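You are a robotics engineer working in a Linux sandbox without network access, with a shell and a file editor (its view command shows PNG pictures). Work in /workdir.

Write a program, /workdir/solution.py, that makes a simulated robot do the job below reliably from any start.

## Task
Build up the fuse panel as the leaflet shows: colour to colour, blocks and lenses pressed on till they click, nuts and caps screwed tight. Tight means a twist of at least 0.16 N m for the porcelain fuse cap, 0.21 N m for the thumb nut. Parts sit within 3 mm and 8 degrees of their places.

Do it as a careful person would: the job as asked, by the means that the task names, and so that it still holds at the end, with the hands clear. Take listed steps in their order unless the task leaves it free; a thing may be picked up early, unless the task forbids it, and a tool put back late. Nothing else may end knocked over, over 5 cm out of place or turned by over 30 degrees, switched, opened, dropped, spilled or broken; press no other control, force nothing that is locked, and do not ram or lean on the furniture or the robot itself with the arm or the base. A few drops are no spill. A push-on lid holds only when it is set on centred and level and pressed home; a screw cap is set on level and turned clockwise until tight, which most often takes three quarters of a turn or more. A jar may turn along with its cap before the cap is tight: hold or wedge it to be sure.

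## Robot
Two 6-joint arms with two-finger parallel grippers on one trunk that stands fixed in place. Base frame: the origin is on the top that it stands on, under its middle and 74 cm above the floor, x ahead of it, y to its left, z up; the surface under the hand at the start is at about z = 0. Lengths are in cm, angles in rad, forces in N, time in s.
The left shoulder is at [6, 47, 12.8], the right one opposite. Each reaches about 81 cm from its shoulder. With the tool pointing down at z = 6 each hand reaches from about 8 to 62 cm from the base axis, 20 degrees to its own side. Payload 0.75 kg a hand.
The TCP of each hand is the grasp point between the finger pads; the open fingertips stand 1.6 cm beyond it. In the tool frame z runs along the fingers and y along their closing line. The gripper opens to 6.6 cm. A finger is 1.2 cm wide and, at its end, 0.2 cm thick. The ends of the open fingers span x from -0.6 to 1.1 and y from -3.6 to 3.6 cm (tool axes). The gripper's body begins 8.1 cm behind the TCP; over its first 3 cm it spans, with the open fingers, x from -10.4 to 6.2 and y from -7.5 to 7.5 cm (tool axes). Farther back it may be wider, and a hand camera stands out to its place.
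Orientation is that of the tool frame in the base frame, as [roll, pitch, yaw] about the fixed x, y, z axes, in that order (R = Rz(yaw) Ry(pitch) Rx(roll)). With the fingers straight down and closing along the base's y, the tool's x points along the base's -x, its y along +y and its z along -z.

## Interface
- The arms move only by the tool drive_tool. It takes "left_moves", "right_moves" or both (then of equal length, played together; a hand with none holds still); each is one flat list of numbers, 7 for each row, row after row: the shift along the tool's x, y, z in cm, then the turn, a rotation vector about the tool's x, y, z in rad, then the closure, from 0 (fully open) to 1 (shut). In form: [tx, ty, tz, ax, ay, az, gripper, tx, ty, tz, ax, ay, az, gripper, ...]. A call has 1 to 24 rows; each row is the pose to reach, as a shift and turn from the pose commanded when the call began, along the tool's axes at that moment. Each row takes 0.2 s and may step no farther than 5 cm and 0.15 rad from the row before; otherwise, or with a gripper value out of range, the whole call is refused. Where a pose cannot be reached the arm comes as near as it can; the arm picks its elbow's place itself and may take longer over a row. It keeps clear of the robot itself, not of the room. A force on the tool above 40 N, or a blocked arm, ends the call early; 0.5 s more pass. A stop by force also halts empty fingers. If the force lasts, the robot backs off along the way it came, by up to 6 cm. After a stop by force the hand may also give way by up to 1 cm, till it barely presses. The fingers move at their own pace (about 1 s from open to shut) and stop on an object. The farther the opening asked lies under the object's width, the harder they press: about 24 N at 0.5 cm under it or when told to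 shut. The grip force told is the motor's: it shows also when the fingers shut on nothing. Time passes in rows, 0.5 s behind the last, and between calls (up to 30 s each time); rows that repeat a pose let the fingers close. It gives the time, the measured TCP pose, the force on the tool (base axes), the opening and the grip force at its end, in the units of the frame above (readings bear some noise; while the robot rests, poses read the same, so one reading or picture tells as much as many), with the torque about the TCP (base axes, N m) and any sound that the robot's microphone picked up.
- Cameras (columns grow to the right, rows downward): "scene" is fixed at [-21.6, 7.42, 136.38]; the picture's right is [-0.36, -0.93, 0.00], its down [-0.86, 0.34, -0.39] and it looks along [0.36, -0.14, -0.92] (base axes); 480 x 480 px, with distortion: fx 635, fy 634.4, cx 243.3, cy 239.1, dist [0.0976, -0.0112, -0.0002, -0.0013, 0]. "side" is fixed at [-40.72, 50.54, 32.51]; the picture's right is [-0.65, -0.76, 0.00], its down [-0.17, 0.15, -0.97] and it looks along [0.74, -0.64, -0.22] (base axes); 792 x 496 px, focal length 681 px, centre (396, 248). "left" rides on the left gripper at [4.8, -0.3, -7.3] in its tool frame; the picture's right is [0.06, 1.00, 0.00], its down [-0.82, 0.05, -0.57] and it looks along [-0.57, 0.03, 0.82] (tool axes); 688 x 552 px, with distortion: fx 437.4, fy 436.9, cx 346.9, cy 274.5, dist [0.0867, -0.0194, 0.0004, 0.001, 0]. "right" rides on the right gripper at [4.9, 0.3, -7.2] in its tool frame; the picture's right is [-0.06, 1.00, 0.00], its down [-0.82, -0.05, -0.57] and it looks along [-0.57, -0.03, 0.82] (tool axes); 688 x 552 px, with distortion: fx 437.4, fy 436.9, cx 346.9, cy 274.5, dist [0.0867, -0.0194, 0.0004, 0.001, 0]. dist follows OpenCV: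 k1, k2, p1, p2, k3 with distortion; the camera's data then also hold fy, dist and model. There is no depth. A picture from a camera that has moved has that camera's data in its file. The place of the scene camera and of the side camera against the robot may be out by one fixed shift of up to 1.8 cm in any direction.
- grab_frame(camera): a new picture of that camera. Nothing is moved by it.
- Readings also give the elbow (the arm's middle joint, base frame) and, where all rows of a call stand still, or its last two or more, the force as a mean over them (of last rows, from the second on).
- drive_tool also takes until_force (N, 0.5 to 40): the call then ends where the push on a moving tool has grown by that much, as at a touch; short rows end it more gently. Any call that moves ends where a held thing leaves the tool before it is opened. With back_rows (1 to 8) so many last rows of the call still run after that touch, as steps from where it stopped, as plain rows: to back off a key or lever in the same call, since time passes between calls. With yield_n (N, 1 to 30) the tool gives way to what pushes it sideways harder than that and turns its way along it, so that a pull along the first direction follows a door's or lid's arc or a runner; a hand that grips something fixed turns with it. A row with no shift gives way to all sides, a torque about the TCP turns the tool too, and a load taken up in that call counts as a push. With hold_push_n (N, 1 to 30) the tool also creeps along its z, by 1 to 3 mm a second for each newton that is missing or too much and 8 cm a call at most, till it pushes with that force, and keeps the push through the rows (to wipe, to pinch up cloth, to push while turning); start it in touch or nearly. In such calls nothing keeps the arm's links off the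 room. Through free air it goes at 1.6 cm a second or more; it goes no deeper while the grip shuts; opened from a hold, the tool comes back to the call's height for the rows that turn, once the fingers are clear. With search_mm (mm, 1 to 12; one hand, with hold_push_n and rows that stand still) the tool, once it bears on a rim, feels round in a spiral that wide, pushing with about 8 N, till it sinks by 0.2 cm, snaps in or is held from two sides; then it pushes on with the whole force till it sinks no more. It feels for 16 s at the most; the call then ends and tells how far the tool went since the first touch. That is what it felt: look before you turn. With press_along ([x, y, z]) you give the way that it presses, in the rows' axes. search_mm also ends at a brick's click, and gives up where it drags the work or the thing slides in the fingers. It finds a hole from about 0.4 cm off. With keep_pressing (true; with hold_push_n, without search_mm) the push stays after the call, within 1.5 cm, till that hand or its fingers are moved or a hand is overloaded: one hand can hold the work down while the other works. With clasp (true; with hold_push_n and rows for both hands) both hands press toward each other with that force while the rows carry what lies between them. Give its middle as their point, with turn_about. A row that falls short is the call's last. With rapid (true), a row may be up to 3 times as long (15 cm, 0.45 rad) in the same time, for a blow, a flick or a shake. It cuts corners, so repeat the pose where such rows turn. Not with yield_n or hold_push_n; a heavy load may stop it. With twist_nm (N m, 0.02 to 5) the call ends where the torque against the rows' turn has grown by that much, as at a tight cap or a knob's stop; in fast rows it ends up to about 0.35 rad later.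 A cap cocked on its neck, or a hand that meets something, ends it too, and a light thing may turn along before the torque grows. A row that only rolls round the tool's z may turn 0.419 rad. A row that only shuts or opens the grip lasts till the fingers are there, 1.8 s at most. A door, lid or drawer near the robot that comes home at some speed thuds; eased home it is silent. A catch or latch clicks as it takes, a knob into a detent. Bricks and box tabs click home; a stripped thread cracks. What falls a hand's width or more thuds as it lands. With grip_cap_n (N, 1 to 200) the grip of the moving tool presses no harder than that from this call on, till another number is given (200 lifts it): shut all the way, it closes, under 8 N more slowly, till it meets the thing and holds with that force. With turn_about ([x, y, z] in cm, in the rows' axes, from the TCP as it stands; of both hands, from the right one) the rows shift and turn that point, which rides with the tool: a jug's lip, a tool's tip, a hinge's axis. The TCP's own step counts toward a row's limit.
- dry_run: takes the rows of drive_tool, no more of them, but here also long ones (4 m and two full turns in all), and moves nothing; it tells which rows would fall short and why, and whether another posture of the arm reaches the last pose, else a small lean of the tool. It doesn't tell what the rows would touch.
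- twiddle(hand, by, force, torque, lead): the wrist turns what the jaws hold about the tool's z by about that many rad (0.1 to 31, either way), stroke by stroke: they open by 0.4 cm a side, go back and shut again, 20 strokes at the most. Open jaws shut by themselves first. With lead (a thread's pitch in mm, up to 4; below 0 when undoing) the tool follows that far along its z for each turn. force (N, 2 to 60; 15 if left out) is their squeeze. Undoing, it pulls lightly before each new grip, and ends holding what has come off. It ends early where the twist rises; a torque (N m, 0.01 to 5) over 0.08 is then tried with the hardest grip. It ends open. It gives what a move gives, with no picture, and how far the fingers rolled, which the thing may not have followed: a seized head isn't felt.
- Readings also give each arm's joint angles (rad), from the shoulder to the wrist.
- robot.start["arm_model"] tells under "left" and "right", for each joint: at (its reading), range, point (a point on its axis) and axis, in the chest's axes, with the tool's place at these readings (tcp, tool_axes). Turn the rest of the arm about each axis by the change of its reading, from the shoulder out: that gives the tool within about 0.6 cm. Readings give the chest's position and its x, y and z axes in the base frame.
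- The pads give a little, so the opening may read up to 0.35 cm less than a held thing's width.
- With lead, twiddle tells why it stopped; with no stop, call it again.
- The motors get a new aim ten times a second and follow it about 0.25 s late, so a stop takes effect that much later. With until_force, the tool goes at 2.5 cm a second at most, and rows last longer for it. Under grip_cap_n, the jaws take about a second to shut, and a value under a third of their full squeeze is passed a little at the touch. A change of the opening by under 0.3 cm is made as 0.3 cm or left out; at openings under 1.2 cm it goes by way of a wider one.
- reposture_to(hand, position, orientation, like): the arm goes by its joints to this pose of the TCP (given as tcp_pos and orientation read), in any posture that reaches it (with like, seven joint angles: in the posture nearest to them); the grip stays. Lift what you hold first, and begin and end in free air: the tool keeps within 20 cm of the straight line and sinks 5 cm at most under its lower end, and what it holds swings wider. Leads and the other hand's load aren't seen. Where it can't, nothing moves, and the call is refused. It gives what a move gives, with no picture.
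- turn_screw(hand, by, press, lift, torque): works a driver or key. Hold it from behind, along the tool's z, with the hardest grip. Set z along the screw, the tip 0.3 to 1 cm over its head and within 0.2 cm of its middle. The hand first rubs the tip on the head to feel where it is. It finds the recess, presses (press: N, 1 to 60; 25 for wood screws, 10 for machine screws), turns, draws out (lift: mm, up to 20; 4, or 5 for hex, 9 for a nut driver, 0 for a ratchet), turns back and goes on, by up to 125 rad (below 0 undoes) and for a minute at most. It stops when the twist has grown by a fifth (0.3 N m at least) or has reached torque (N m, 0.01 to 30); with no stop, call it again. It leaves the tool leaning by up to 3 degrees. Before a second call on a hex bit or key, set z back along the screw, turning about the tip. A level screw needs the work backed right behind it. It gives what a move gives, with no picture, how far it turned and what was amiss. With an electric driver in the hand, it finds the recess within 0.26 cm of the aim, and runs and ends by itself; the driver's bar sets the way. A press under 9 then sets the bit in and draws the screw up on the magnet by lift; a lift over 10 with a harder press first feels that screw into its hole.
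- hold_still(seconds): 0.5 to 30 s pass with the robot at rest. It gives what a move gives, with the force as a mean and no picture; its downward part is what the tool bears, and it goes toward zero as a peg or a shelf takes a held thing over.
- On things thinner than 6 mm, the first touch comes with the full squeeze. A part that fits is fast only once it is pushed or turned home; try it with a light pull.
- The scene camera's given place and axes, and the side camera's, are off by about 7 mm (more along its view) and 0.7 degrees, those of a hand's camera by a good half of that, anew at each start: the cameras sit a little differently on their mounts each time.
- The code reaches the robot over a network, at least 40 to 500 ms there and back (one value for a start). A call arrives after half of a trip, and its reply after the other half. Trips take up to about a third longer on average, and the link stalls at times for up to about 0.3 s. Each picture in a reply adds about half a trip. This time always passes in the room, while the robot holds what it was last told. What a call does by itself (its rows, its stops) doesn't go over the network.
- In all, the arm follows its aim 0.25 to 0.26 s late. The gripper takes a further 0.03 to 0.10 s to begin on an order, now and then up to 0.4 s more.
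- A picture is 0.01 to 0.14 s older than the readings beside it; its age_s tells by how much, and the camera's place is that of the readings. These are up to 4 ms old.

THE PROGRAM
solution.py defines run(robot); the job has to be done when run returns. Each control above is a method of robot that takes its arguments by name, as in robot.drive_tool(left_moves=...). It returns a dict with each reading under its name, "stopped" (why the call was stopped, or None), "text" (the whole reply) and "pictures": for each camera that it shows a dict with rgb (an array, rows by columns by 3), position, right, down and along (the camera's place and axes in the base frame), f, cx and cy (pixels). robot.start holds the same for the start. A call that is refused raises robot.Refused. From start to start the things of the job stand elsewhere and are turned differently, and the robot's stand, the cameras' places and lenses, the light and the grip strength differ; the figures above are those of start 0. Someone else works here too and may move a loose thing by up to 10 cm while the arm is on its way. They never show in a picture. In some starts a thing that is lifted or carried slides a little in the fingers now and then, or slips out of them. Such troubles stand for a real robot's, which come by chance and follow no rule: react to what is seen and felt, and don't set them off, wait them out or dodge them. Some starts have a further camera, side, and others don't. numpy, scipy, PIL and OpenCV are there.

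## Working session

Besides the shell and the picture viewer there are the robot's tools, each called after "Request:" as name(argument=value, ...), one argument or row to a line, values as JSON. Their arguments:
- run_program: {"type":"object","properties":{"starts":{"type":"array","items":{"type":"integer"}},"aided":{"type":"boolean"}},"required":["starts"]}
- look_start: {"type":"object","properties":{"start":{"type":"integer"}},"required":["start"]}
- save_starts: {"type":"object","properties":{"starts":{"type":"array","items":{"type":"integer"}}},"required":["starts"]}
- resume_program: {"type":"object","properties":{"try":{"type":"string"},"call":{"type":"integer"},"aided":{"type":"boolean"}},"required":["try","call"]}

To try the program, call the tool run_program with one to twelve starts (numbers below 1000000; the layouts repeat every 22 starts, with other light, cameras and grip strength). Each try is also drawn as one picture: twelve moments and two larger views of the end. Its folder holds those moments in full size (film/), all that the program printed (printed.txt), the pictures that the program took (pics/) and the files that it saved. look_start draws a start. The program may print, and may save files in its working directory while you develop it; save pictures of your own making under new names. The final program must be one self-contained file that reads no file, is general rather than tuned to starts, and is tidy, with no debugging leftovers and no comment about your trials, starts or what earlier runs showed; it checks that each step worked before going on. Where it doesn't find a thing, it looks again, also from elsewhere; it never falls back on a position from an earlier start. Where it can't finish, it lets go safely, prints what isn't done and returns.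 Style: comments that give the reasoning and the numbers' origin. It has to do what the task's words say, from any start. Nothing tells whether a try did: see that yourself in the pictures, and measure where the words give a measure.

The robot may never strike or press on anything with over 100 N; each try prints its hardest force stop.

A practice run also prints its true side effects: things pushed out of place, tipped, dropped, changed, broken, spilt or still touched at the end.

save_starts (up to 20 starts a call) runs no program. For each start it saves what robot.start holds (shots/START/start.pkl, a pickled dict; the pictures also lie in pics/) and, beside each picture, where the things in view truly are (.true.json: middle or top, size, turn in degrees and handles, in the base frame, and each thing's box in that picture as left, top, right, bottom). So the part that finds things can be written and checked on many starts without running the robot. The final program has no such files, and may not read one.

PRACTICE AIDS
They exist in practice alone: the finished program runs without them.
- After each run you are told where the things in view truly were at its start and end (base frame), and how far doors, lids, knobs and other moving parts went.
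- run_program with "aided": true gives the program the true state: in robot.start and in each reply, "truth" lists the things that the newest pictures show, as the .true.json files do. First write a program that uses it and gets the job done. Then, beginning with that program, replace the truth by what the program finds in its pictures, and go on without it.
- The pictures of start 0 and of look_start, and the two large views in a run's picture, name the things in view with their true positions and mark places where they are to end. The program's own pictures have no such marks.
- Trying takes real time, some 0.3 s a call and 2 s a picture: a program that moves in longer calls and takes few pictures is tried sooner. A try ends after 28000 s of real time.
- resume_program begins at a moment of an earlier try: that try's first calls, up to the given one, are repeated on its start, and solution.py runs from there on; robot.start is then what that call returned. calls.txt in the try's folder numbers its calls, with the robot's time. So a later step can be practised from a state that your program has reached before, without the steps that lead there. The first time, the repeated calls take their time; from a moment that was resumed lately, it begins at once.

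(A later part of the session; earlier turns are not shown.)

View /workdir/runs/011_start1/film.png

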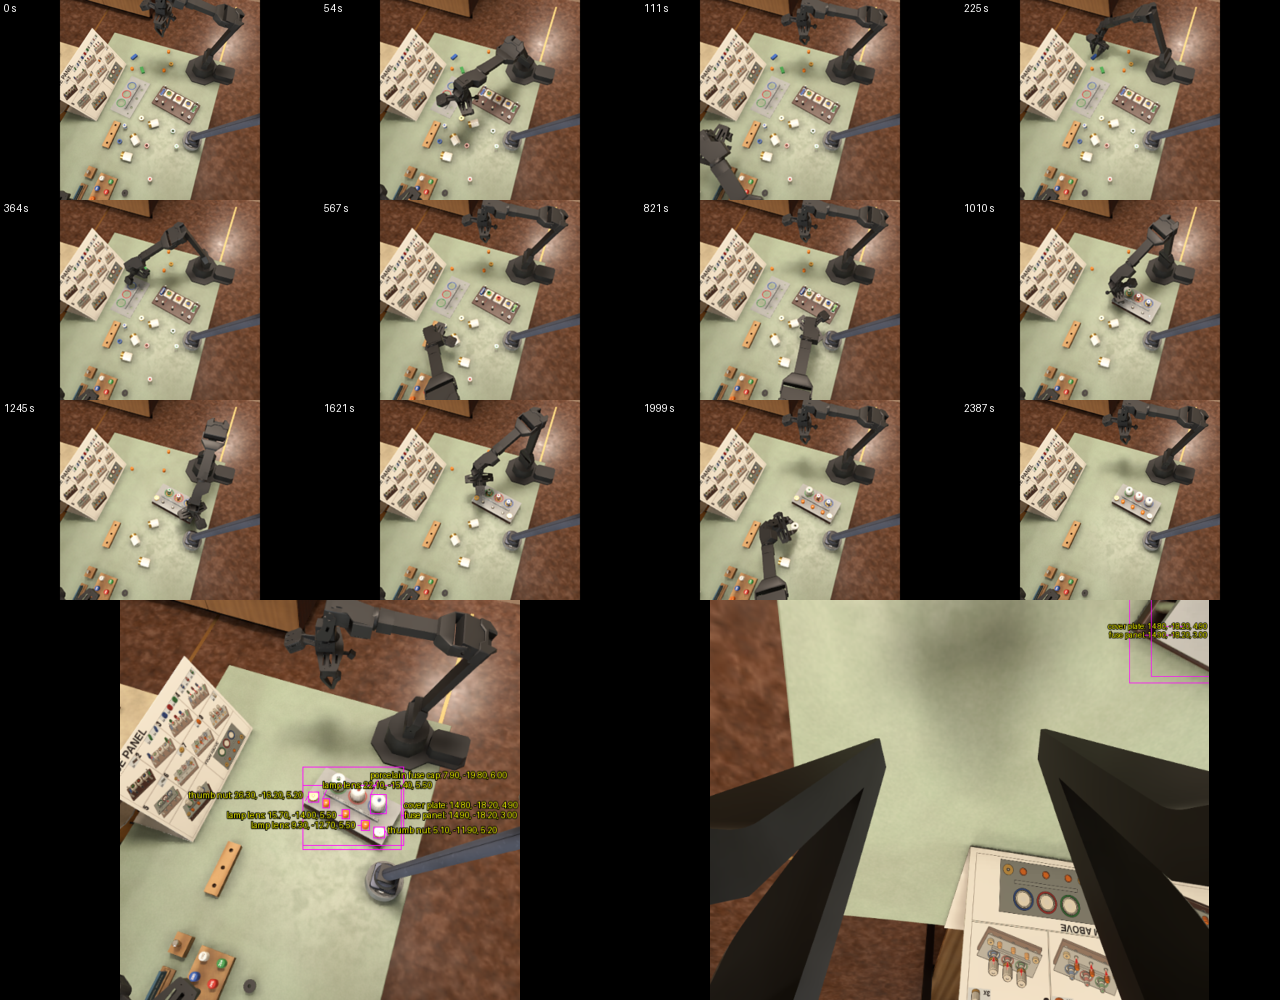

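```bash
cd /workdir; ls; ls src dev; wc -l src/*; cat src/s1_geometry.py src/s2_models.py
```

```text
dev
pics
runs
shots
solution.py
src
start0
states
v
dev:
a1.py
a2.py
a3.py
a4.py
a5.py
a6.py
a7.py
b1.py
b2.py
ba.py
ba2.py
build.py
c1.py
c2.py
c3.py
c4.py
c5.py
c6.py
c7.py
c8.py
d1.py
d2.py
d3.py
d4.py
data.py
e1.py
ed.py
exp1.py
exp2.py
exp3.py
exp4.py
exp5.py
exp5b.py
exp6.py
exp7.py
f1.py
f2.py
f3.py
f4.py
f5.py
f6.py
f7.py
fing.pkl
g.pkl
g1.py
g10.py
g2.pkl
g2.py
g3.py
g4.py
g5.py
g6.py
g7.py
g8.py
g9.py
geo.py
h1.py
kin.py
log.py
mk.sh
mont.py
obs.pkl
parts.pkl
rp.py
says.py
sol.py
state.py
vis0.py

src:
s1_geometry.py
s2_models.py
s3_vision.py
s4_arm.py
s5_parts.py
s6_scene.py
s7_motion.py
s8_handling.py
s9_building.py
  172 src/s1_geometry.py
  155 src/s2_models.py
  330 src/s3_vision.py
  226 src/s4_arm.py
  205 src/s5_parts.py
  128 src/s6_scene.py
  309 src/s7_motion.py
  284 src/s8_handling.py
  213 src/s9_building.py
 2022 total
from collections import namedtuple
from contextlib import suppress
from copy import copy
from dataclasses import dataclass, replace
from functools import lru_cache
from itertools import combinations, groupby, islice, product

import cv2
import numpy as np
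from scipy.optimize import least_squares
from scipy.spatial.transform import Rotation

cv2.setNumThreads(1)


class Trouble(Exception):
    """A step did not work out; the message says which."""


class Slipped(Trouble):
    """The robot reports that the held thing has left the fingers."""


# ---------------------------------------------------------------- geometry
# Poses are 4 x 4 matrices; lengths are in cm, angles in rad.

X, Y, Z = np.eye(3)
norm = np.linalg.norm


def rot_x(a):
    c, s = np.cos(a), np.sin(a)
    return np.array([[1, 0, 0], [0, c, -s], [0, s, c]])


def rot_y(a):
    c, s = np.cos(a), np.sin(a)
    return np.array([[c, 0, s], [0, 1, 0], [-s, 0, c]])


def rot_z(a):
    c, s = np.cos(a), np.sin(a)
    return np.array([[c, -s, 0], [s, c, 0], [0, 0, 1]])


def rot(vector):
    return cv2.Rodrigues(np.array(vector, float))[0]


def rotvec(R):
    return Rotation.from_matrix(R).as_rotvec()


def pose(R=np.eye(3), p=(0, 0, 0)):
    T = np.eye(4)
    T[:3, :3], T[:3, 3] = R, p
    return T


def shift(x=0., y=0., z=0.):
    return pose(p=(x, y, z))


def inv(T):
    return pose(T[:3, :3].T, -T[:3, :3].T @ T[:3, 3])


def apply(T, points):
    return np.asarray(points) @ T[:3, :3].T + T[:3, 3]


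def nudged(T, step):
    """T shifted by step[:3] and turned about its own origin by step[3:], in the outer axes."""
    return pose(rot(step[3:]) @ T[:3, :3], T[:3, 3] + step[:3])


def difference(T, origin):
    """The step that nudges origin to T."""
    return np.r_[T[:3, 3] - origin[:3, 3], rotvec(T[:3, :3] @ origin[:3, :3].T)]


def angle_between(a, b):
    return np.arccos(np.clip(a @ b / norm(a) / norm(b), -1, 1))


def swing(a, b):
    """The smallest rotation that takes the direction a to the direction b."""
    axis = np.cross(a, b)
    return rot(axis / max(norm(axis), 1e-9) * angle_between(a, b))


def yaw_of(T):
    return np.arctan2(T[1, 0], T[0, 0])


def level(T):
    """The nearest pose that lies flat on the table."""
    return pose(rot_z(yaw_of(T)), T[:3, 3] * [1, 1, 0])


def wrap(a):
    return (a + np.pi) % (2 * np.pi) - np.pi


DOWN = np.diag([-1., 1., -1.])      # fingers straight down, closing along y


# -------------------------------------------------------------- kinematics
# Link lengths and joint ranges are those of robot.start["arm_model"]. Of its
# seven joints the third never moves; the other six are a waist, a shoulder,
# an elbow and a spherical wrist.

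UPPER_ARM = np.array([5.955, 0., 30.])
FOREARM = 30.
HAND = 19.975
# Inside the true ranges by a margin for the readings' errors. The elbow is
# kept bent and the wrist on one side of its singularity, so that every pose
# has one posture and straight joint paths join all postures.
JOINT_LOW = np.array([-2.95, -1.75, .45, -1.95, .3, -2.98])
JOINT_HIGH = np.array([2.95, 1.2, 3., 1.95, 2.17, 2.98])


def links(shoulder, q):
    """Elbow, wrist, the six joint axes and the tool's pose at the joint angles q."""
    waist = rot_z(q[0])
    upper = waist @ rot_y(q[1])
    fore = upper @ rot_y(q[2])
    rolled = fore @ rot_z(q[3])
    tool = rolled @ rot_y(q[4]) @ rot_z(q[5])
    elbow = shoulder + upper @ UPPER_ARM
    wrist = elbow + FOREARM * fore[:, 2]
    axes = np.array([Z, waist[:, 1], waist[:, 1], fore[:, 2], rolled[:, 1], tool[:, 2]])
    return elbow, wrist, axes, pose(tool, wrist + HAND * tool[:, 2])


def forward(shoulder, q):
    return links(shoulder, q)[3]


def inverse(shoulder, T):
    """The joint angles for the tool pose T, or None beyond the arm's length."""
    x, y, z = T[:3, 3] - HAND * T[:3, 2] - shoulder
    upper, crook = norm(UPPER_ARM), np.arctan2(UPPER_ARM[0], UPPER_ARM[2])
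    cosine = (x * x + y * y + z * z - upper ** 2 - FOREARM ** 2) / (2 * upper * FOREARM)
    if abs(cosine) > 1:
        return None
    bend = np.arccos(cosine)
    q0, q2 = np.arctan2(y, x), bend + crook
    q1 = np.arctan2(np.hypot(x, y), z) - crook - np.arctan2(FOREARM * np.sin(bend),
                                                            upper + FOREARM * cosine)
    W = (rot_z(q0) @ rot_y(q1 + q2)).T @ T[:3, :3]
    return np.array([q0, q1, q2, np.arctan2(W[1, 2], W[0, 2]),
                     np.arccos(np.clip(W[2, 2], -1, 1)), np.arctan2(W[2, 1], -W[2, 0])])


def jacobian(shoulder, q, point):
    """Shift of a point that rides on the tool, and the tool's turn, per rad of each joint."""
    elbow, wrist, axes, _ = links(shoulder, q)
    pivots = np.array([shoulder, shoulder, elbow, wrist, wrist, wrist])
    return np.r_[np.cross(axes, point - pivots).T, axes.T]


def weight_torque(shoulder, q):
    """Torque (N m) of the arm's own weight about each joint, for links of about 0.75 kg."""
    elbow, wrist, axes, tool = links(shoulder, q)
    pivots = np.array([shoulder, shoulder, elbow, wrist, wrist, wrist])
    torque = np.zeros(6)
    for centre, joints in (((shoulder + elbow) / 2, 2), ((elbow + wrist) / 2, 3),
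                           (wrist + 9 * tool[:3, 2], 6)):
        lever = (centre - pivots[:joints]) / 100
        torque[:joints] += 7.3 * (lever[:, 0] * axes[:joints, 1] - lever[:, 1] * axes[:joints, 0])
    return torque


# ------------------------------------------------------------------ models
# A model is a list of convex shapes. Dimensions were measured by fitting
# these shapes to hand-camera pictures from many sides.

# layer: higher ones cover lower ones. foot: edges below this z lie in their
# own shadow and are not used. facing: a flat mark that shows to this side only.
# glossy: a flat face that may mirror a lamp.
Shape = namedtuple('Shape', 'points colour layer foot facing glossy',
                   defaults=(0, -99., None, False))


def lathe(profile, x=0., y=0., sides=32):
    """Points of a body of revolution with the given (radius, z) profile."""
    a = np.arange(sides) * 2 * np.pi / sides
    return np.concatenate([np.c_[x + r * np.cos(a), y + r * np.sin(a), np.full(sides, z)]
                           for r, z in profile])


def box(x, y, size_x, size_y, bottom, top, rounding=0.):
    signs = np.array(list(product((-1, 1), repeat=3)))
    half = np.array([size_x, size_y, top - bottom]) / 2 - rounding
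    corners = signs * half + [x, y, (bottom + top) / 2]
    if not rounding:
        return corners
    octant = [[np.cos(a) * np.cos(e), np.sin(a) * np.cos(e), np.sin(e)]
              for a in np.radians([0, 30, 60, 90]) for e in np.radians([0, 30, 60])] + [Z]
    return (corners[:, None] + rounding * signs[:, None] * np.array(octant)).reshape(-1, 3)


# The panel's frame: x along the board, y toward the sockets, z = 0 on the table.
BOARD = (26., 13.6, 1.4)
SOCKETS = {'green': (-6.5, 3.), 'red': (0., 3.), 'blue': (6.5, 3.)}
CLIPS = {'blue': (-10.8, 2.6), 'green': (10.8, 2.6)}
LAMPS = [(-6.5, -4.2), (0., -4.2), (6.5, -4.2)]
STUDS = [(-10.8, -4.2), (10.8, -4.2)]
POSTS = [(-10.8, 6.25), (10.8, 6.25)]
NECK_TOP, SPACER_TOP, BULB_TOP, STUD_TOP = 4.01, 3.95, 5.49, 5.96
PLATE, RIB_Y, RIB_TOP = .3, -1., 1.7        # the cover's thickness, and the rib that it is held by


def bare_panel():
    top = BOARD[2]
    shapes = [Shape(box(0, 0, 25.91, 13.55, 0, top, .08), 'board', 0, 1.)]
    for x, y in SOCKETS.values():
        shapes += [Shape(box(x, y, 5.15, 5.15, top, 3.01, .2), 'white', 2, 2.5),
                   Shape(lathe([(1.65, 3.01), (1.65, 3.91), (1.55, NECK_TOP)], x, y), 'brass', 3),
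                   Shape(lathe([(1.35, NECK_TOP)], x, y), 'any', 3)]
    for x, y in LAMPS:
        shapes += [Shape(lathe([(.71, top), (.71, 4.37)], x, y), 'black', 4),
                   Shape(lathe([(.54, 4.37), (.54, 5.16), (.38, BULB_TOP)], x, y), 'bulb', 4)]
    for colour, (x, y) in CLIPS.items():
        shapes.append(Shape(box(x, y, 1.43, 4.6, top, top), colour, 1))
        for end in (-1, 1):
            shapes += [Shape(box(x, y + end * 2.1, 2.2, 1.1, top, 2.), 'any', 2),
                       Shape(box(x, y + end * 2.51, 2.2, .28, 2., 2.), 'steel', 2.5)]
    for places, radius in ((STUDS, .8), (POSTS, .4)):
        for x, y in places:
            shapes += [Shape(lathe([(radius, top), (radius, SPACER_TOP)], x, y), 'any', 4),
                       Shape(lathe([(radius, SPACER_TOP)], x, y), 'steel', 4)]
    for x, y in STUDS:
        shapes.append(Shape(lathe([(.39, SPACER_TOP), (.39, 5.76), (.24, STUD_TOP)], x, y),
                            'steel', 4))
    return shapes


def disc(radius, z, colour, x=0., y=0., layer=0, side=1, glossy=False):
    return Shape(lathe([(radius, z)], x, y), colour, layer, facing=side * Z, glossy=glossy)


@lru_cache(maxsize=None)
def part_model(kind, colour):
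    """A part's shapes, upright as it is built in, with z = 0 at its underside."""
    if kind == 'ring':
        return [Shape(lathe([(1.24, 0), (1.24, 1.78)]), 'dark ' + colour, foot=.5),
                disc(1.24, 1.78, colour, glossy=True), disc(.57, 1.58, 'black', layer=1),
                disc(.57, 0, 'black', layer=1, side=-1)]
    if kind == 'nut':
        return [Shape(lathe([(.85, 0), (.85, .5)]), 'brass', foot=.3),
                Shape(lathe([(1.46, .5), (1.46, 1.5)]), 'dark brass', foot=.3),
                disc(1.46, 1.5, 'brass', glossy=True), disc(.42, 1.5, 'dark brass'),
                disc(1.46, .5, 'brass', side=-1, glossy=True), disc(.45, 0, 'black', side=-1)]
    if kind == 'lens':
        return [Shape(lathe([(1.04, 0), (1.04, 1.66), (.84, 1.97), (.3, 2.1)]), 'orange'),
                disc(.72, 0, 'any', side=-1)]
    if kind == 'block':
        return [Shape(box(0, 0, 1.485, 4.6, 0, 2.06, .1), colour)] + [
            disc(.26, 2.1, 'brass', y=y, layer=1) for y in (-1.45, -.48, .48, 1.45)]
    if kind == 'cartridge':
        body = [(.5, 0, 1.25, 'any'), (1.04, 1.25, 2.2, 'dark white'), (1.04, 2.2, 3.75, colour),
                (1.04, 3.75, 4.5, 'white'), (.9, 4.5, 4.8, 'steel')]
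        return [Shape(lathe([(r, low), (r, high)]), coat, glossy=coat == 'steel')
                for r, low, high, coat in body] + [disc(.535, 4.8, colour)]
    if kind == 'cap':
        return [Shape(lathe([(1.97, 0), (1.97, 1.42)]), 'brass'), disc(1.75, 0, 'any', side=-1),
                Shape(lathe([(2.07, 1.42), (2.07, 5.3), (1.77, 5.8)]), 'white'),
                disc(.66, 5.8, 'dark grey')]
    # The cover, in the frame of the panel that it fits.
    shapes = [Shape(box(0, 0, 26, 13.6, PLATE, PLATE), 'grey'),
              Shape(box(0, RIB_Y, 17.5, .8, PLATE, RIB_TOP), 'any', 2)]
    for name, (x, y) in SOCKETS.items():
        shapes += [Shape(lathe([(2.79, PLATE)], x, y + .03, 64), name, 1),
                   Shape(lathe([(2.4, PLATE)], x, y + .03, 64), 'any', 1)]
    return shapes + [disc(radius, PLATE, 'table', x, y, 1)
                     for places, radius in ((LAMPS, .83), (STUDS, .47)) for x, y in places]


def placed(model, T, layer, floor):
    """What shows above a floor of a model that is moved into another model's frame."""
    shapes = [s._replace(points=apply(T, s.points), layer=layer + s.layer / 100, foot=floor + .1,
                         facing=None if s.facing is None else T[:3, :3] @ s.facing) for s in model]
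    return [s._replace(points=np.maximum(s.points, [-99, -99, floor]))
            for s in shapes if s.points[:, 2].max() > floor + .05]


def muted(model):
    """Shapes that hide what lies behind them, but whose own edges are not used."""
    return [shape._replace(colour='any') for shape in model]


def panel_model(built):
    """The panel with the parts built in. Their edges are not used, as they sit with some play."""
    model = bare_panel()
    layer, floor = 4, NECK_TOP
    for cover in (part for part in built if part.kind == 'cover'):
        # Little of the panel itself shows now, so it is located by its cover.
        layer, floor = 9, cover.pose[2, 3] + PLATE
        plate = [shape._replace(points=apply(cover.pose, shape.points), layer=(5, 6, 9)[shape.layer],
                                colour='any' if shape.colour == 'table' else shape.colour)
                 for shape in cover.model]
        standing = placed([shape for shape in model if shape.layer == 4], np.eye(4), layer, floor)
        model = muted(model + standing) + plate
    for part in built:
        if part.kind == 'block':
            model += muted(placed(part.model, part.pose, 2.7, 2.))
        elif part.kind != 'cover':
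            model += muted(placed(part.model, part.pose, layer, floor))
    return model


def finger_shapes(width):
    """The edges of both fingers that the hand's camera sees, in the tool's frame."""
    blade = np.array([[.873, 0, 1.6], [.873, .132, 1.6], [-.13, 0, 1.586],
                      [-2.148, .565, -4], [1.585, 1.782, -2]])
    return [Shape((blade + [0, width / 2, 0]) * [1, side, 1], 'black', foot=-1.95)
            for side in (-1, 1)]


def finger_screens(width):
    """Hulls that cover all of the fingers and their carriages in the hand's picture."""
    blade = [[.873, 0, 1.6], [.873, .132, 1.6], [-.13, 0, 1.586], [-3.05, .82, -6.5], [1.98, 2.7, -4]]
    carriage = [[2.52, .6, -4.2], [2.52, 9, -4.2], [-3.05, 9, -6.5], [-3.05, .82, -6.5]]
    return [(np.array(hull) + [0, width / 2, 0]) * [1, side, 1]
            for hull in (blade, carriage) for side in (-1, 1)]
```

```bash
cd /workdir; cat src/s3_vision.py src/s4_arm.py
```

```text
# ------------------------------------------------------------------ vision
# Things are located by drawing their model into the picture and moving it
# until its outlines lie on colour edges.

# Typical colours, once a picture is balanced so that the table reads as listed.
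COLOURS = dict(table=(150, 150, 112), board=(86, 61, 46), white=(200, 185, 154),
               brass=(160, 115, 45), red=(170, 48, 38), green=(68, 130, 62), blue=(58, 82, 135),
               orange=(215, 100, 12), black=(30, 24, 19), bulb=(182, 167, 131),
               steel=(140, 126, 100), grey=(155, 145, 128), glare=(245, 240, 195), any=(0, 0, 0))
# Upright walls get about half the light of the faces on top.
COLOURS.update({'dark ' + name: tuple(.55 * np.array(COLOURS[name]))
                for name in ('red', 'green', 'blue', 'brass', 'grey')})
COLOURS['dark white'] = (160, 147, 120)
COLOUR_INDEX = {name: i for i, name in enumerate(COLOURS)}
ANY, GLARE = COLOUR_INDEX['any'], COLOUR_INDEX['glare']


def hues(rgb):
    """Greenness and warmth: colour ratios that do not change with the brightness."""
    r, g, b = np.moveaxis(np.log(rgb + np.float32(4)), -1, 0)
    return g - (r + b) / 2, (r - b) / 2


def white_balance(views):
    """Gains that give the table, the one pale green surface in these views, its listed colour."""
    rgb = np.concatenate([view.rgb[::6, ::6][~view.hidden[::6, ::6]] for view in views])
    green, warm = hues(rgb)
    table = (green > .07) & (green < .2) & (abs(warm - .11) < .17) & (rgb[:, 1] > 50)
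    return (COLOURS['table'] / np.median(rgb[table], axis=0)).astype(np.float32)


def classify(rgb):
    """Name each pixel of a balanced picture by the index of a colour."""
    green, warm = hues(rgb)         # both are 0.14 for the table
    red = warm - green              # log of R / G
    bright = rgb[..., 1]
    rules = (('black', rgb.max(-1) < 38),
             ('blue', warm < -.08),
             ('green', (red < -.14) & (green > .22)),
             ('orange', (red > .55) & (green > .03) & (warm > .75)),
             ('red', (red > .55) & (green < -.13)),
             ('brass', (warm > .36) & (green > .17)),
             ('glare', (bright > 225) & (warm > .17)),
             ('table', (abs(green - .15) < .055) & (abs(warm - .14) < .13)),
             ('white', (abs(green - .04) < .06) & (abs(warm - .11) < .17) & (bright > 70)))
    return np.select([rule for _, rule in rules], [COLOUR_INDEX[name] for name, _ in rules],
                     ANY).astype(np.uint8)


def tint(rgb):
    """Two hue coordinates and a brightness, scaled so that 1 is a clear difference."""
    total = rgb.sum(-1, keepdims=True) + 30
    return np.concatenate([(rgb[..., :1] - rgb[..., 1:2]) / total * 10,
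                           (rgb[..., 2:] - rgb[..., 1:2]) / total * 10, np.log(total) * 1.2], -1)


TINTS = tint(np.array(list(COLOURS.values()), np.float32))


@lru_cache(maxsize=2)
def straightening(size, f, fy, cx, cy, distortion):
    lens = np.array([[f, 0, cx], [0, fy, cy], [0, 0, 1]])
    ideal = np.array([[f, 0, cx], [0, f, cy], [0, 0, 1]])
    return cv2.initUndistortRectifyMap(lens, np.array(distortion), None, ideal, size, cv2.CV_32FC1)


def camera_pose(picture):
    return pose(np.array([picture[k] for k in ('right', 'down', 'along')]).T, picture['position'])


class View:
    """A hand camera's picture, freed of distortion, with the arm's readings at the time."""

    def __init__(self, arm, picture):
        self.arm, self.read, self.joints, self.width = arm, arm.read, arm.joints, arm.width
        self.f, self.centre = picture['f'], np.array([picture['cx'], picture['cy']])
        self.size = picture['rgb'].shape[1::-1]
        maps = straightening(self.size, self.f, picture.get('fy', self.f), *self.centre,
                             tuple(picture.get('dist', np.zeros(5))))
        rgb = cv2.remap(picture['rgb'], *maps, cv2.INTER_CUBIC, borderMode=cv2.BORDER_REPLICATE)
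        self.rgb = cv2.GaussianBlur(rgb, (0, 0), .7)
        self.rim = (np.minimum(*maps) < 1) | (maps[0] > self.size[0] - 2) | (maps[1] > self.size[1] - 2)
        self.refresh()

    def refresh(self):
        """Work out the camera's place and what the fingers hide from the arm's calibration."""
        self.tool = self.arm.corrected(self.read, self.joints)
        self.camera = self.tool @ self.arm.mount
        self.gain, self.known_classes = self.arm.gain, None
        hidden = self.rim.astype(np.uint8)
        for hull in finger_screens(self.width):
            uv = self.pixels(apply(inv(self.arm.mount), hull))
            cv2.fillConvexPoly(hidden, cv2.convexHull(np.round(uv).astype(np.int32)), 1)
        margin = 7 if self.arm.calibrated else 41
        self.hidden = cv2.dilate(hidden, np.ones((margin, margin), np.uint8)) > 0

    @property
    def classes(self):
        if self.known_classes is None:
            self.known_classes = classify(self.rgb * self.gain)
        return self.known_classes

    def shows(self, *colours):
        return np.isin(self.classes, [COLOUR_INDEX[name] for name in colours]) & ~self.hidden

    def window(self, point, radius):
        """The part of the view round a point in the room, which is quicker to work on."""
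        seen = apply(inv(self.camera), point)
        half = radius * self.f * norm(seen) / max(seen[2], 1) ** 2 + 12
        uv = self.pixels(seen)
        u0, v0 = np.clip(uv - half, 0, np.array(self.size) - 12).astype(int)
        u1, v1 = np.clip(uv + half, [u0 + 12, v0 + 12], self.size).astype(int)
        part = copy(self)
        part.centre, part.size = self.centre - [u0, v0], (u1 - u0, v1 - v0)
        part.rgb, part.rim, part.hidden, part.known_classes = (
            None if picture is None else picture[v0:v1, u0:u1]
            for picture in (self.rgb, self.rim, self.hidden, self.known_classes))
        return part

    def pixels(self, in_camera):
        return in_camera[..., :2] / np.maximum(in_camera[..., 2:], .5) * self.f + self.centre

    def project(self, points):
        return self.pixels(apply(inv(self.camera), points))

    def inside(self, uv, margin=0):
        return ((uv >= margin) & (uv <= np.array(self.size) - 1 - margin)).all(-1)

    def sees(self, points):
        uv = self.project(np.atleast_2d(points))
        ok = self.inside(uv)
        u, v = np.round(uv[ok]).astype(int).T
        ok[ok] = ~self.hidden[v, u]
        return ok

    def ground(self, uv, z):
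        """Where the rays through the pixels uv meet the height z."""
        uv = np.asarray(uv, float)
        rays = np.concatenate([(uv - self.centre) / self.f, np.ones_like(uv[..., :1])], -1)
        rays = rays @ self.camera[:3, :3].T
        eye = self.camera[:3, 3]
        return eye + rays * (z - eye[2]) / np.minimum(rays[..., 2:], -1e-3)

    def sample(self, uv):
        uv = uv.astype(np.float32)
        return self.gain * cv2.remap(self.rgb, uv[..., 0], uv[..., 1], cv2.INTER_LINEAR,
                                     borderMode=cv2.BORDER_REPLICATE)


def paint(view, model, to_camera):
    """Draw the shapes back to front: the picture of their indices, and their silhouettes."""
    eye = inv(to_camera)[:3, 3]

    def nearness(i):
        points = model[i].points
        low, high = points.min(0), points.max(0)
        return (model[i].layer, -round(norm((low + high)[:2] / 2 - eye[:2]), 2),
                -max(low[2] - eye[2], eye[2] - high[2], 0), i)

    labels = np.full(view.size[::-1], -1, np.int16)
    silhouettes = []
    for i in sorted(range(len(model)), key=nearness):
        shape = model[i]
        if shape.facing is not None and (eye - shape.points[0]) @ shape.facing <= 0:
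            continue
        points = apply(to_camera, shape.points)
        uv = view.pixels(points)
        if points[:, 2].min() < 1 or (uv.max(0) < 0).any() or (uv.min(0) > view.size).any():
            continue
        hull = cv2.convexHull(uv.astype(np.float32), returnPoints=False)[:, 0]
        cv2.fillConvexPoly(labels, np.round(uv[hull] * 16).astype(np.int32), i, shift=4)
        hull = np.r_[hull, hull[0]]
        silhouettes.append((i, shape.points[hull], uv[hull], points[hull, 2]))
    return labels, silhouettes


# Sample points on a model's visible outlines, with the colours expected on both sides.
Outline = namedtuple('Outline', 'points uv normals inner outer glossy')


def outline(view, model, to_camera, behind='table', spacing=6., hidden=None):
    labels, silhouettes = paint(view, model, to_camera)
    if not silhouettes:
        return None
    rank = np.full(len(model) + 1, -1)
    points, normals, shape = [], [], []
    for order, (i, corners, uv, depth) in enumerate(silhouettes):
        rank[i] = order
        edges = np.diff(uv, axis=0)
        lengths = np.hypot(*edges.T) + 1e-9
        ends = np.r_[0, np.cumsum(lengths)]
        along = np.arange(spacing / 2, ends[-1], spacing)
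        k = np.searchsorted(ends, along) - 1
        part = (along - ends[k]) / lengths[k]
        part = (part * depth[k] / (part * depth[k] + (1 - part) * depth[k + 1]))[:, None]
        points.append(corners[k] * (1 - part) + corners[k + 1] * part)
        normals.append(edges[k, ::-1] * [1, -1] / lengths[k, None])
        shape.append(np.full(len(k), i))
    points, normals, shape = map(np.concatenate, (points, normals, shape))
    uv = view.pixels(apply(to_camera, points))
    ok = view.inside(uv, 4) & (points[:, 2] > np.array([s.foot for s in model])[shape])
    points, normals, shape, uv = points[ok], normals[ok], shape[ok], uv[ok]

    def beside(picture, distance):
        u, v = np.round(uv + distance * normals).astype(int).T
        return picture[v, u]

    colour = np.array([COLOUR_INDEX[s.colour] for s in model] + [COLOUR_INDEX[behind]])
    beyond = beside(labels, 2.5)
    inner, outer = colour[shape], colour[beyond]
    ok = (beside(labels, -2) == shape) & (rank[beyond] < rank[shape])
    ok &= (inner != outer) & (inner != ANY) & ~beside(view.hidden if hidden is None else hidden, 0)
    if ok.sum() < 10:
        return None
    glossy = np.array([s.glossy for s in model] + [False])[[shape, beyond],]
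    return Outline(points[ok], uv[ok], normals[ok], inner[ok], outer[ok], glossy[:, ok])


def edge_scores(view, line, reach):
    """For each sample, how well each place along its normal looks like the expected edge."""
    steps = np.arange(-reach - 3, reach + 4)
    places = line.uv[:, None] + steps[:, None] * line.normals[:, None]
    aside = 1.2 * line.normals[:, None, ::-1] * [1, -1]
    profile = (view.sample(places + aside) + view.sample(places - aside)) / 2
    tints = tint(profile)
    inner, outer = (tints[:, :-6] + tints[:, 1:-5]) / 2, (tints[:, 6:] + tints[:, 5:-1]) / 2
    slope = norm(profile[:, 2:] - profile[:, :-2], axis=2)
    before, here, after = slope[:, 1:-3], slope[:, 2:-2], slope[:, 3:-1]
    summit = np.clip((before - after) / (2 * np.minimum(before - 2 * here + after, -1e-3)), -.5, .5)
    unknown = (line.outer == ANY)[:, None]

    def likeness(inner_colour, outer_colour):
        want_inner, want_outer = TINTS[inner_colour][:, None], TINTS[outer_colour][:, None]
        miss_inner = ((inner - want_inner) ** 2).sum(2)
        miss_outer = np.where(unknown, .5, ((outer - want_outer) ** 2).sum(2))
        change = np.where(unknown[..., None], outer - inner, want_outer - want_inner)
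        contrast = ((outer - inner) * change).sum(2) / ((change ** 2).sum(2) + 1e-2)
        return np.clip(2 * contrast, 0, 1) / (1 + miss_inner / 1.5) / (1 + miss_outer / 1.5)

    score = likeness(line.inner, line.outer)
    if line.glossy.any():
        glaring = np.where(line.glossy, GLARE, [line.inner, line.outer])
        score = np.maximum(score, .6 * likeness(*glaring))
    return score * here / (here + 8) * ((here >= before) & (here > after)), steps[3:-3] + summit


def sensitivity(view, camera, T, line):
    """Each sample's place along its normal (px), and its change per step of the pose T."""
    levers = line.points @ T[:3, :3].T
    seen = apply(inv(camera), levers + T[:3, 3])
    depth = seen[:, 2:]
    pull = np.c_[line.normals, -(line.normals * seen[:, :2]).sum(1, keepdims=True) / depth]
    pull = (pull * view.f / depth) @ camera[:3, :3].T
    return (view.pixels(seen) * line.normals).sum(1), np.c_[pull, np.cross(levers, pull)]


# quality: the share of the outline that lies on a fitting edge, 0.75 to 0.9 at best.
# information: the inverse covariance of the pose that the edges alone give.
Fit = namedtuple('Fit', 'pose quality count information')


def fit(view, model, guess, spread, reaches=(24, 10, 4), camera=None, start=None, **drawing):
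    """Fit a model's pose to the picture, drawn toward the guess as its spread says."""
    camera = view.camera if camera is None else camera
    prior = np.diag(1 / np.square(spread))
    T = guess if start is None else start
    for reach in reaches:
        line = outline(view, model, inv(camera) @ T, **drawing)
        if line is None:
            return Fit(T, 0., 0, np.zeros((6, 6)))
        score, offset = edge_scores(view, line, reach)
        best = np.argsort(-score, 1)[:, :3]
        score = np.take_along_axis(score, best, 1)
        edges = (line.uv * line.normals).sum(1)[:, None] + np.take_along_axis(offset, best, 1)
        # Each sample weighs its three best edges; the tolerance narrows as the model settles.
        for tolerance in np.geomspace(reach / 2, max(reach / 10, .7), 7):
            places, J = sensitivity(view, camera, T, line)
            miss = edges - places[:, None]
            weights = score * np.exp(-miss ** 2 / (2 * tolerance ** 2))
            weights /= weights.sum(1, keepdims=True) + .08
            information = J.T @ (J * weights.sum(1, keepdims=True)) / (2 * tolerance) ** 2
            gradient = J.T @ (weights * miss).sum(1) / (2 * tolerance) ** 2
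            T = nudged(T, np.linalg.solve(information + prior,
                                          gradient + prior @ difference(guess, T)))
    return Fit(T, weights.sum(1).mean(), len(weights), information)


def scan(view, model, guess, span, camera=None, **drawing):
    """The best pose on a grid of +-span (three of its six are not 0), as a start for fit."""
    camera = view.camera if camera is None else camera
    line = outline(view, model, inv(camera) @ guess, spacing=10, **drawing)
    if line is None:
        return guess
    J = sensitivity(view, camera, guess, line)[1].astype(np.float32)
    counts = np.minimum(span * np.sqrt((J ** 2).mean(0)) / 2, 14).astype(int)
    ticks = [np.linspace(-s, s, 2 * n + 1) if n else [0] for s, n in zip(span, counts)]
    steps = np.stack(np.meshgrid(*ticks), -1).reshape(-1, 6).astype(np.float32)
    reach = 80
    score = edge_scores(view, line, reach)[0].astype(np.float32)
    score = cv2.blur(cv2.dilate(score, np.ones((1, 5), np.uint8)), (5, 1))
    score[:, [0, -1]] = 0
    total = sum(row[np.clip(steps @ pull + reach + .5, 0, 2 * reach).astype(int)]
                for row, pull in zip(score, J))
    return nudged(guess, steps[total.argmax()])


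PLAIN = ('white', 'brass', 'red', 'green', 'blue', 'orange')


def agreement(view, model, T):
    """How well the model's coloured areas match the picture (0 to 1), and the share in sight."""
    labels = paint(view, model, inv(view.camera) @ T)[0]
    names = [s.colour.removeprefix('dark ') for s in model]
    wanted = np.array([COLOUR_INDEX[n] if n in PLAIN else ANY for n in names] + [ANY])
    # Walls mirror the table at a glancing view, so they count for less.
    weight = np.array([(.3 if s.colour != n else 1.) * (n in PLAIN) for s, n in zip(model, names)]
                      + [0.], np.float32)[labels]
    body, seen = labels >= 0, ~view.hidden
    if not (body & seen).any():
        return 0., 0.
    classes = view.classes
    hits = np.where(classes == wanted[labels], 1., .6 * (classes == GLARE))
    distance = cv2.distanceTransform((~body).astype(np.uint8), cv2.DIST_L2, 3)
    near = (distance > 1.5) & (distance < .7 * view.f / norm(T[:3, 3] - view.camera[:3, 3]))
    spill = np.isin(classes[near & seen], wanted[wanted != ANY]).sum()
    points = np.concatenate([s.points for s in model])[::5]
    return ((hits * weight)[seen].sum() / (weight[seen].sum() + spill + 1),
            view.sees(apply(T, points)).mean())


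# -------------------------------------------------------------------- arms

# Friction holds each joint until the command leads it by about this much (rad).
DEAD_BAND = np.array([.005, .007, .0075, .002, .002, .0055])
FULL_WIDTH = 6.6
SHOULDERS = {'left': np.array([6., 47., 12.8]), 'right': np.array([6., -47., 12.8])}


def read_pose(reply, hand):
    roll, pitch, yaw = reply[hand + '_orientation']
    return pose(rot_z(yaw) @ rot_y(pitch) @ rot_x(roll), reply[hand + '_tcp_pos'])


class Arm:
    """One arm, addressed by true poses: it allows for the readings' errors and for friction."""

    def __init__(self, robot, hand):
        self.robot, self.hand = robot, hand
        self.shoulder = SHOULDERS[hand]
        self.signs = np.array([-1, 1, 1, -1, 1, -1]) if hand == 'left' else np.ones(6)
        self.take(robot.start)
        self.given_mount = inv(self.read) @ camera_pose(robot.start['pictures'][hand])
        self.mount = self.given_mount
        self.offset, self.flex = np.zeros(6), np.zeros(6)
        self.gain = np.ones(3, np.float32)
        self.fingers, self.sightings, self.calibrated = None, [], False
        self.play = np.zeros(6)         # how far the command leads each joint
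        self.opening = FULL_WIDTH       # the opening last asked for
        self.heard = ''                 # the sounds since this was last emptied

    def take(self, reply):
        self.reply = reply
        self.read = read_pose(reply, self.hand)
        self.joints = np.delete(reply[self.hand + '_joint angles'], 2) * self.signs
        self.width = reply[self.hand + '_width']

    def error(self, q):
        """By how much the true joint angles exceed the readings."""
        return self.offset + self.flex * weight_torque(self.shoulder, q)

    def corrected(self, read, joints):
        return (read @ inv(forward(self.shoulder, joints))
                @ forward(self.shoulder, joints + self.error(joints)))

    @property
    def tool(self):
        return self.corrected(self.read, self.joints)

    @property
    def posture(self):
        q = inverse(self.shoulder, self.tool)
        return self.joints + self.error(self.joints) if q is None else q

    def leeway(self, q):
        """How far each joint is from the nearer end of its range."""
        return np.minimum(q - self.offset - JOINT_LOW, JOINT_HIGH - q + self.offset)

    def solve(self, T):
        """The true joint angles for a tool pose, or None if it is out of range."""
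        q = inverse(self.shoulder, T)
        return q if q is not None and self.leeway(q).min() > 0 else None

    def look(self):
        picture = self.robot.grab_frame(camera=self.hand)['pictures'][self.hand]
        return View(self, picture)

    def drive(self, steps, **options):
        """One call through poses in the tool's frame; False if a stop that was asked for ends it."""
        rows = [[*step[:3, 3], *rotvec(step[:3, :3]), 1 - self.opening / FULL_WIDTH]
                for step in steps]
        self.take(self.robot.drive_tool(**{self.hand + '_moves': np.ravel(rows).tolist()}, **options))
        self.heard += self.reply.get('heard') or ''
        stopped = self.reply['stopped']
        if stopped or 'hold_push_n' in options:
            self.play = np.zeros(6)
        if stopped and 'left the tool' in stopped:
            raise Slipped(f'a part slipped out of the {self.hand} hand')
        if stopped and not options.keys() & {'until_force', 'twist_nm', 'search_mm'}:
            raise Trouble(f'the {self.hand} arm was stopped: {stopped}')
        return not stopped

    def strides(self, path):
        """Each step of a joint path in rows: a row may go 5 cm and turn 0.15 rad."""
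        poses = [forward(self.shoulder, q) for q in path]
        steps = np.array([difference(b, a) for a, b in zip(poses, poses[1:])])
        return np.maximum(norm(steps[:, :3], axis=1) / 4.8, norm(steps[:, 3:], axis=1) / .144)

    def follow(self, path, speed=.85, **options):
        """Go through true joint angles at a share of the top speed, easing in and out."""
        here, play = self.posture, self.play
        path = np.array([here, *path])
        distance = np.r_[0, np.cumsum(self.strides(path) + 1e-6)]
        count = int(distance[-1] / speed + min(1.5, 4 * distance[-1])) + 1
        ramp = np.minimum(np.minimum(np.arange(count) + 1, np.arange(count, 0, -1) * .8), 2)
        marks = np.cumsum(ramp) / ramp.sum() * distance[-1]
        stations = np.array([np.interp(marks, distance, joint) for joint in path.T]).T
        commands = [here - self.error(here) + play]
        turning_point = here
        for q in stations:
            # The command leads each joint by its dead band, the way it has to go.
            moving = abs(q - turning_point) > .0006
            play = np.where(moving, DEAD_BAND * np.sign(q - turning_point), play)
            turning_point = np.where(moving, q, turning_point)
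            command = q - self.error(q) + play
            pieces = int(self.strides([commands[-1], command])[0]) + 1
            commands += list(np.linspace(commands[-1], command, pieces + 1)[1:])
        # A joint that is left at the edge of its dead band creeps on, so the lead is taken back.
        commands += [commands[-1], commands[-1] - .8 * play]
        poses = [forward(self.shoulder, q) for q in commands]
        while len(poses) > 1:
            # About 20 rows a call keep its whole turn under half a revolution.
            count = 20 if len(poses) > 23 else len(poses) - 1
            if not self.drive([inv(poses[0]) @ T for T in poses[1:count + 1]], **options):
                return False
            poses = poses[count:]
        # After a short move, what a joint fell short by still lies in its play.
        small = abs(path - here).max(0) < .03
        self.play = np.clip(.2 * play + small * (path[-1] - self.posture), -DEAD_BAND, DEAD_BAND)
        return True

    def line(self, start, end):
        """Joint angles along the straight line between two poses, or None if out of range."""
        step = difference(end, start)
        count = int(max(norm(step[:3]), 15 * norm(step[3:]))) + 1
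        path = [self.solve(nudged(start, step * (i + 1) / count)) for i in range(count)]
        return None if any(q is None for q in path) else path

    def slide(self, T, speed=.5, **options):
        path = self.line(self.tool, T)
        if path is None:
            raise Trouble(f'the {self.hand} arm cannot reach that far')
        return self.follow(path, speed, **options)

    def settle(self, T, point=np.zeros(3), tolerance=.03, tries=5):
        """Bring a point that rides on the tool to where the tool pose T puts it.

        The big joints stick and slip by a millimetre or so; the last of the
        sideways error is taken out with the wrist, which tilts the tool by 0.3
        degrees for each millimetre.
        """
        for _ in range(tries):
            tool = self.tool
            miss = np.r_[apply(T, point) - apply(tool, point), difference(T, tool)[3:]]
            if norm(miss[:3]) > .25 or norm(miss[3:]) > .03:
                self.slide(T)
            elif norm(miss[:2]) > tolerance or abs(miss[5]) > tolerance / 5:
                q = self.posture
                J = jacobian(self.shoulder, q, apply(tool, point))[[0, 1, 5], 3:]
                self.follow([q + np.r_[0, 0, 0, np.linalg.solve(J, miss[[0, 1, 5]])]])
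            else:
                break

    def set_opening(self, opening, **options):
        self.opening = float(np.clip(opening, 0, FULL_WIDTH))
        self.drive([np.eye(4)], **options)

    def press(self, force, seconds=1., **options):
        """Push straight down with a force."""
        return self.drive([np.eye(4)] * round(seconds * 5), hold_push_n=force,
                          press_along=(-self.tool[2, :3]).tolist(), **options)

    @property
    def twist(self):
        """The torque (N m) that the wrist exerts, clockwise from above."""
        return -self.read[:3, 2] @ self.reply[self.hand + '_torque']

    def find_fingers(self, views):
        """Where the open fingers truly are, in the tool's frame that the given mount implies."""
        view = copy(views[0])
        view.rgb = np.mean([v.rgb for v in views], axis=0).astype(np.uint8)     # blurs all else
        model = finger_shapes(view.width)
        drawing = dict(camera=self.given_mount, behind='any', hidden=view.rim)
        start = np.eye(4)
        for span in (1.1, .6):
            start = scan(view, model, start, span * np.array([1, 1, 1, 0, 0, 0]), **drawing)
        return fit(view, model, np.eye(4), [.5] * 3 + [.006] * 3, (10, 6, 4, 3), start=start,
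                   spacing=4, **drawing)

    def note_panel(self, view, found):
        """Keep a sighting of the panel for the calibration."""
        # The arm's own scatter, 0.3 mm and 0.1 degrees at the hand, as it shows at the panel.
        lever = np.eye(6)
        lever[:3, 3:] = np.cross(np.eye(3), found.pose[:3, 3] - view.tool[:3, 3]).T
        scatter = lever @ np.diag(np.square([.03] * 3 + [.002] * 3)) @ lever.T
        self.sightings.append((view.read, view.joints, view.camera, found.pose,
                               whitening(found.information, scatter)))

    def misses(self, x, panel):
        """Adopt the calibration x; how far the fingers and the panel then are from their pictures.

        x holds the joints' offsets, their flex per N m and the mount's error,
        in units of their usual spread.
        """
        self.offset = x[:6] * [.02, .02, .02, .05, .05, .05]
        self.flex = [0, 0, .0008, -.0055, -.006, 0] + x[6:12] * [0, .0005, .001, .002, .002, 0]
        self.mount = nudged(self.given_mount, x[12:] * [.4, .4, .4, .01, .01, .01])
        weight = whitening(self.fingers.information, np.diag(np.square([.015] * 3 + [.002] * 3)))
        rows = [weight @ difference(self.given_mount @ inv(self.mount), self.fingers.pose)]
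        for read, joints, assumed, seen, weight in self.sightings:
            camera = self.corrected(read, joints) @ self.mount
            rows.append(weight @ difference(assumed @ inv(camera) @ panel, seen))
        return np.concatenate(rows)


def whitening(information, scatter):
    covariance = np.linalg.inv(information + 1e-3 * np.eye(6)) + scatter
    return np.linalg.cholesky(np.linalg.inv(covariance)).T


def calibrate(arms, guess):
    """Calibrate the arms so that all their sightings show one panel, flat on the table."""
    def panel(x):
        return nudged(guess, x[:6] * [3, 3, .02, .001, .001, .2])

    def misses(x):
        own = x[6:].reshape(-1, 18)
        return np.concatenate([x] + [arm.misses(y, panel(x)) for arm, y in zip(arms, own)])

    x = least_squares(misses, np.zeros(6 + 18 * len(arms)), loss='soft_l1', f_scale=2,
                      max_nfev=15).x
    misses(x)
    for arm in arms:
        arm.calibrated = True
    return panel(x)
```

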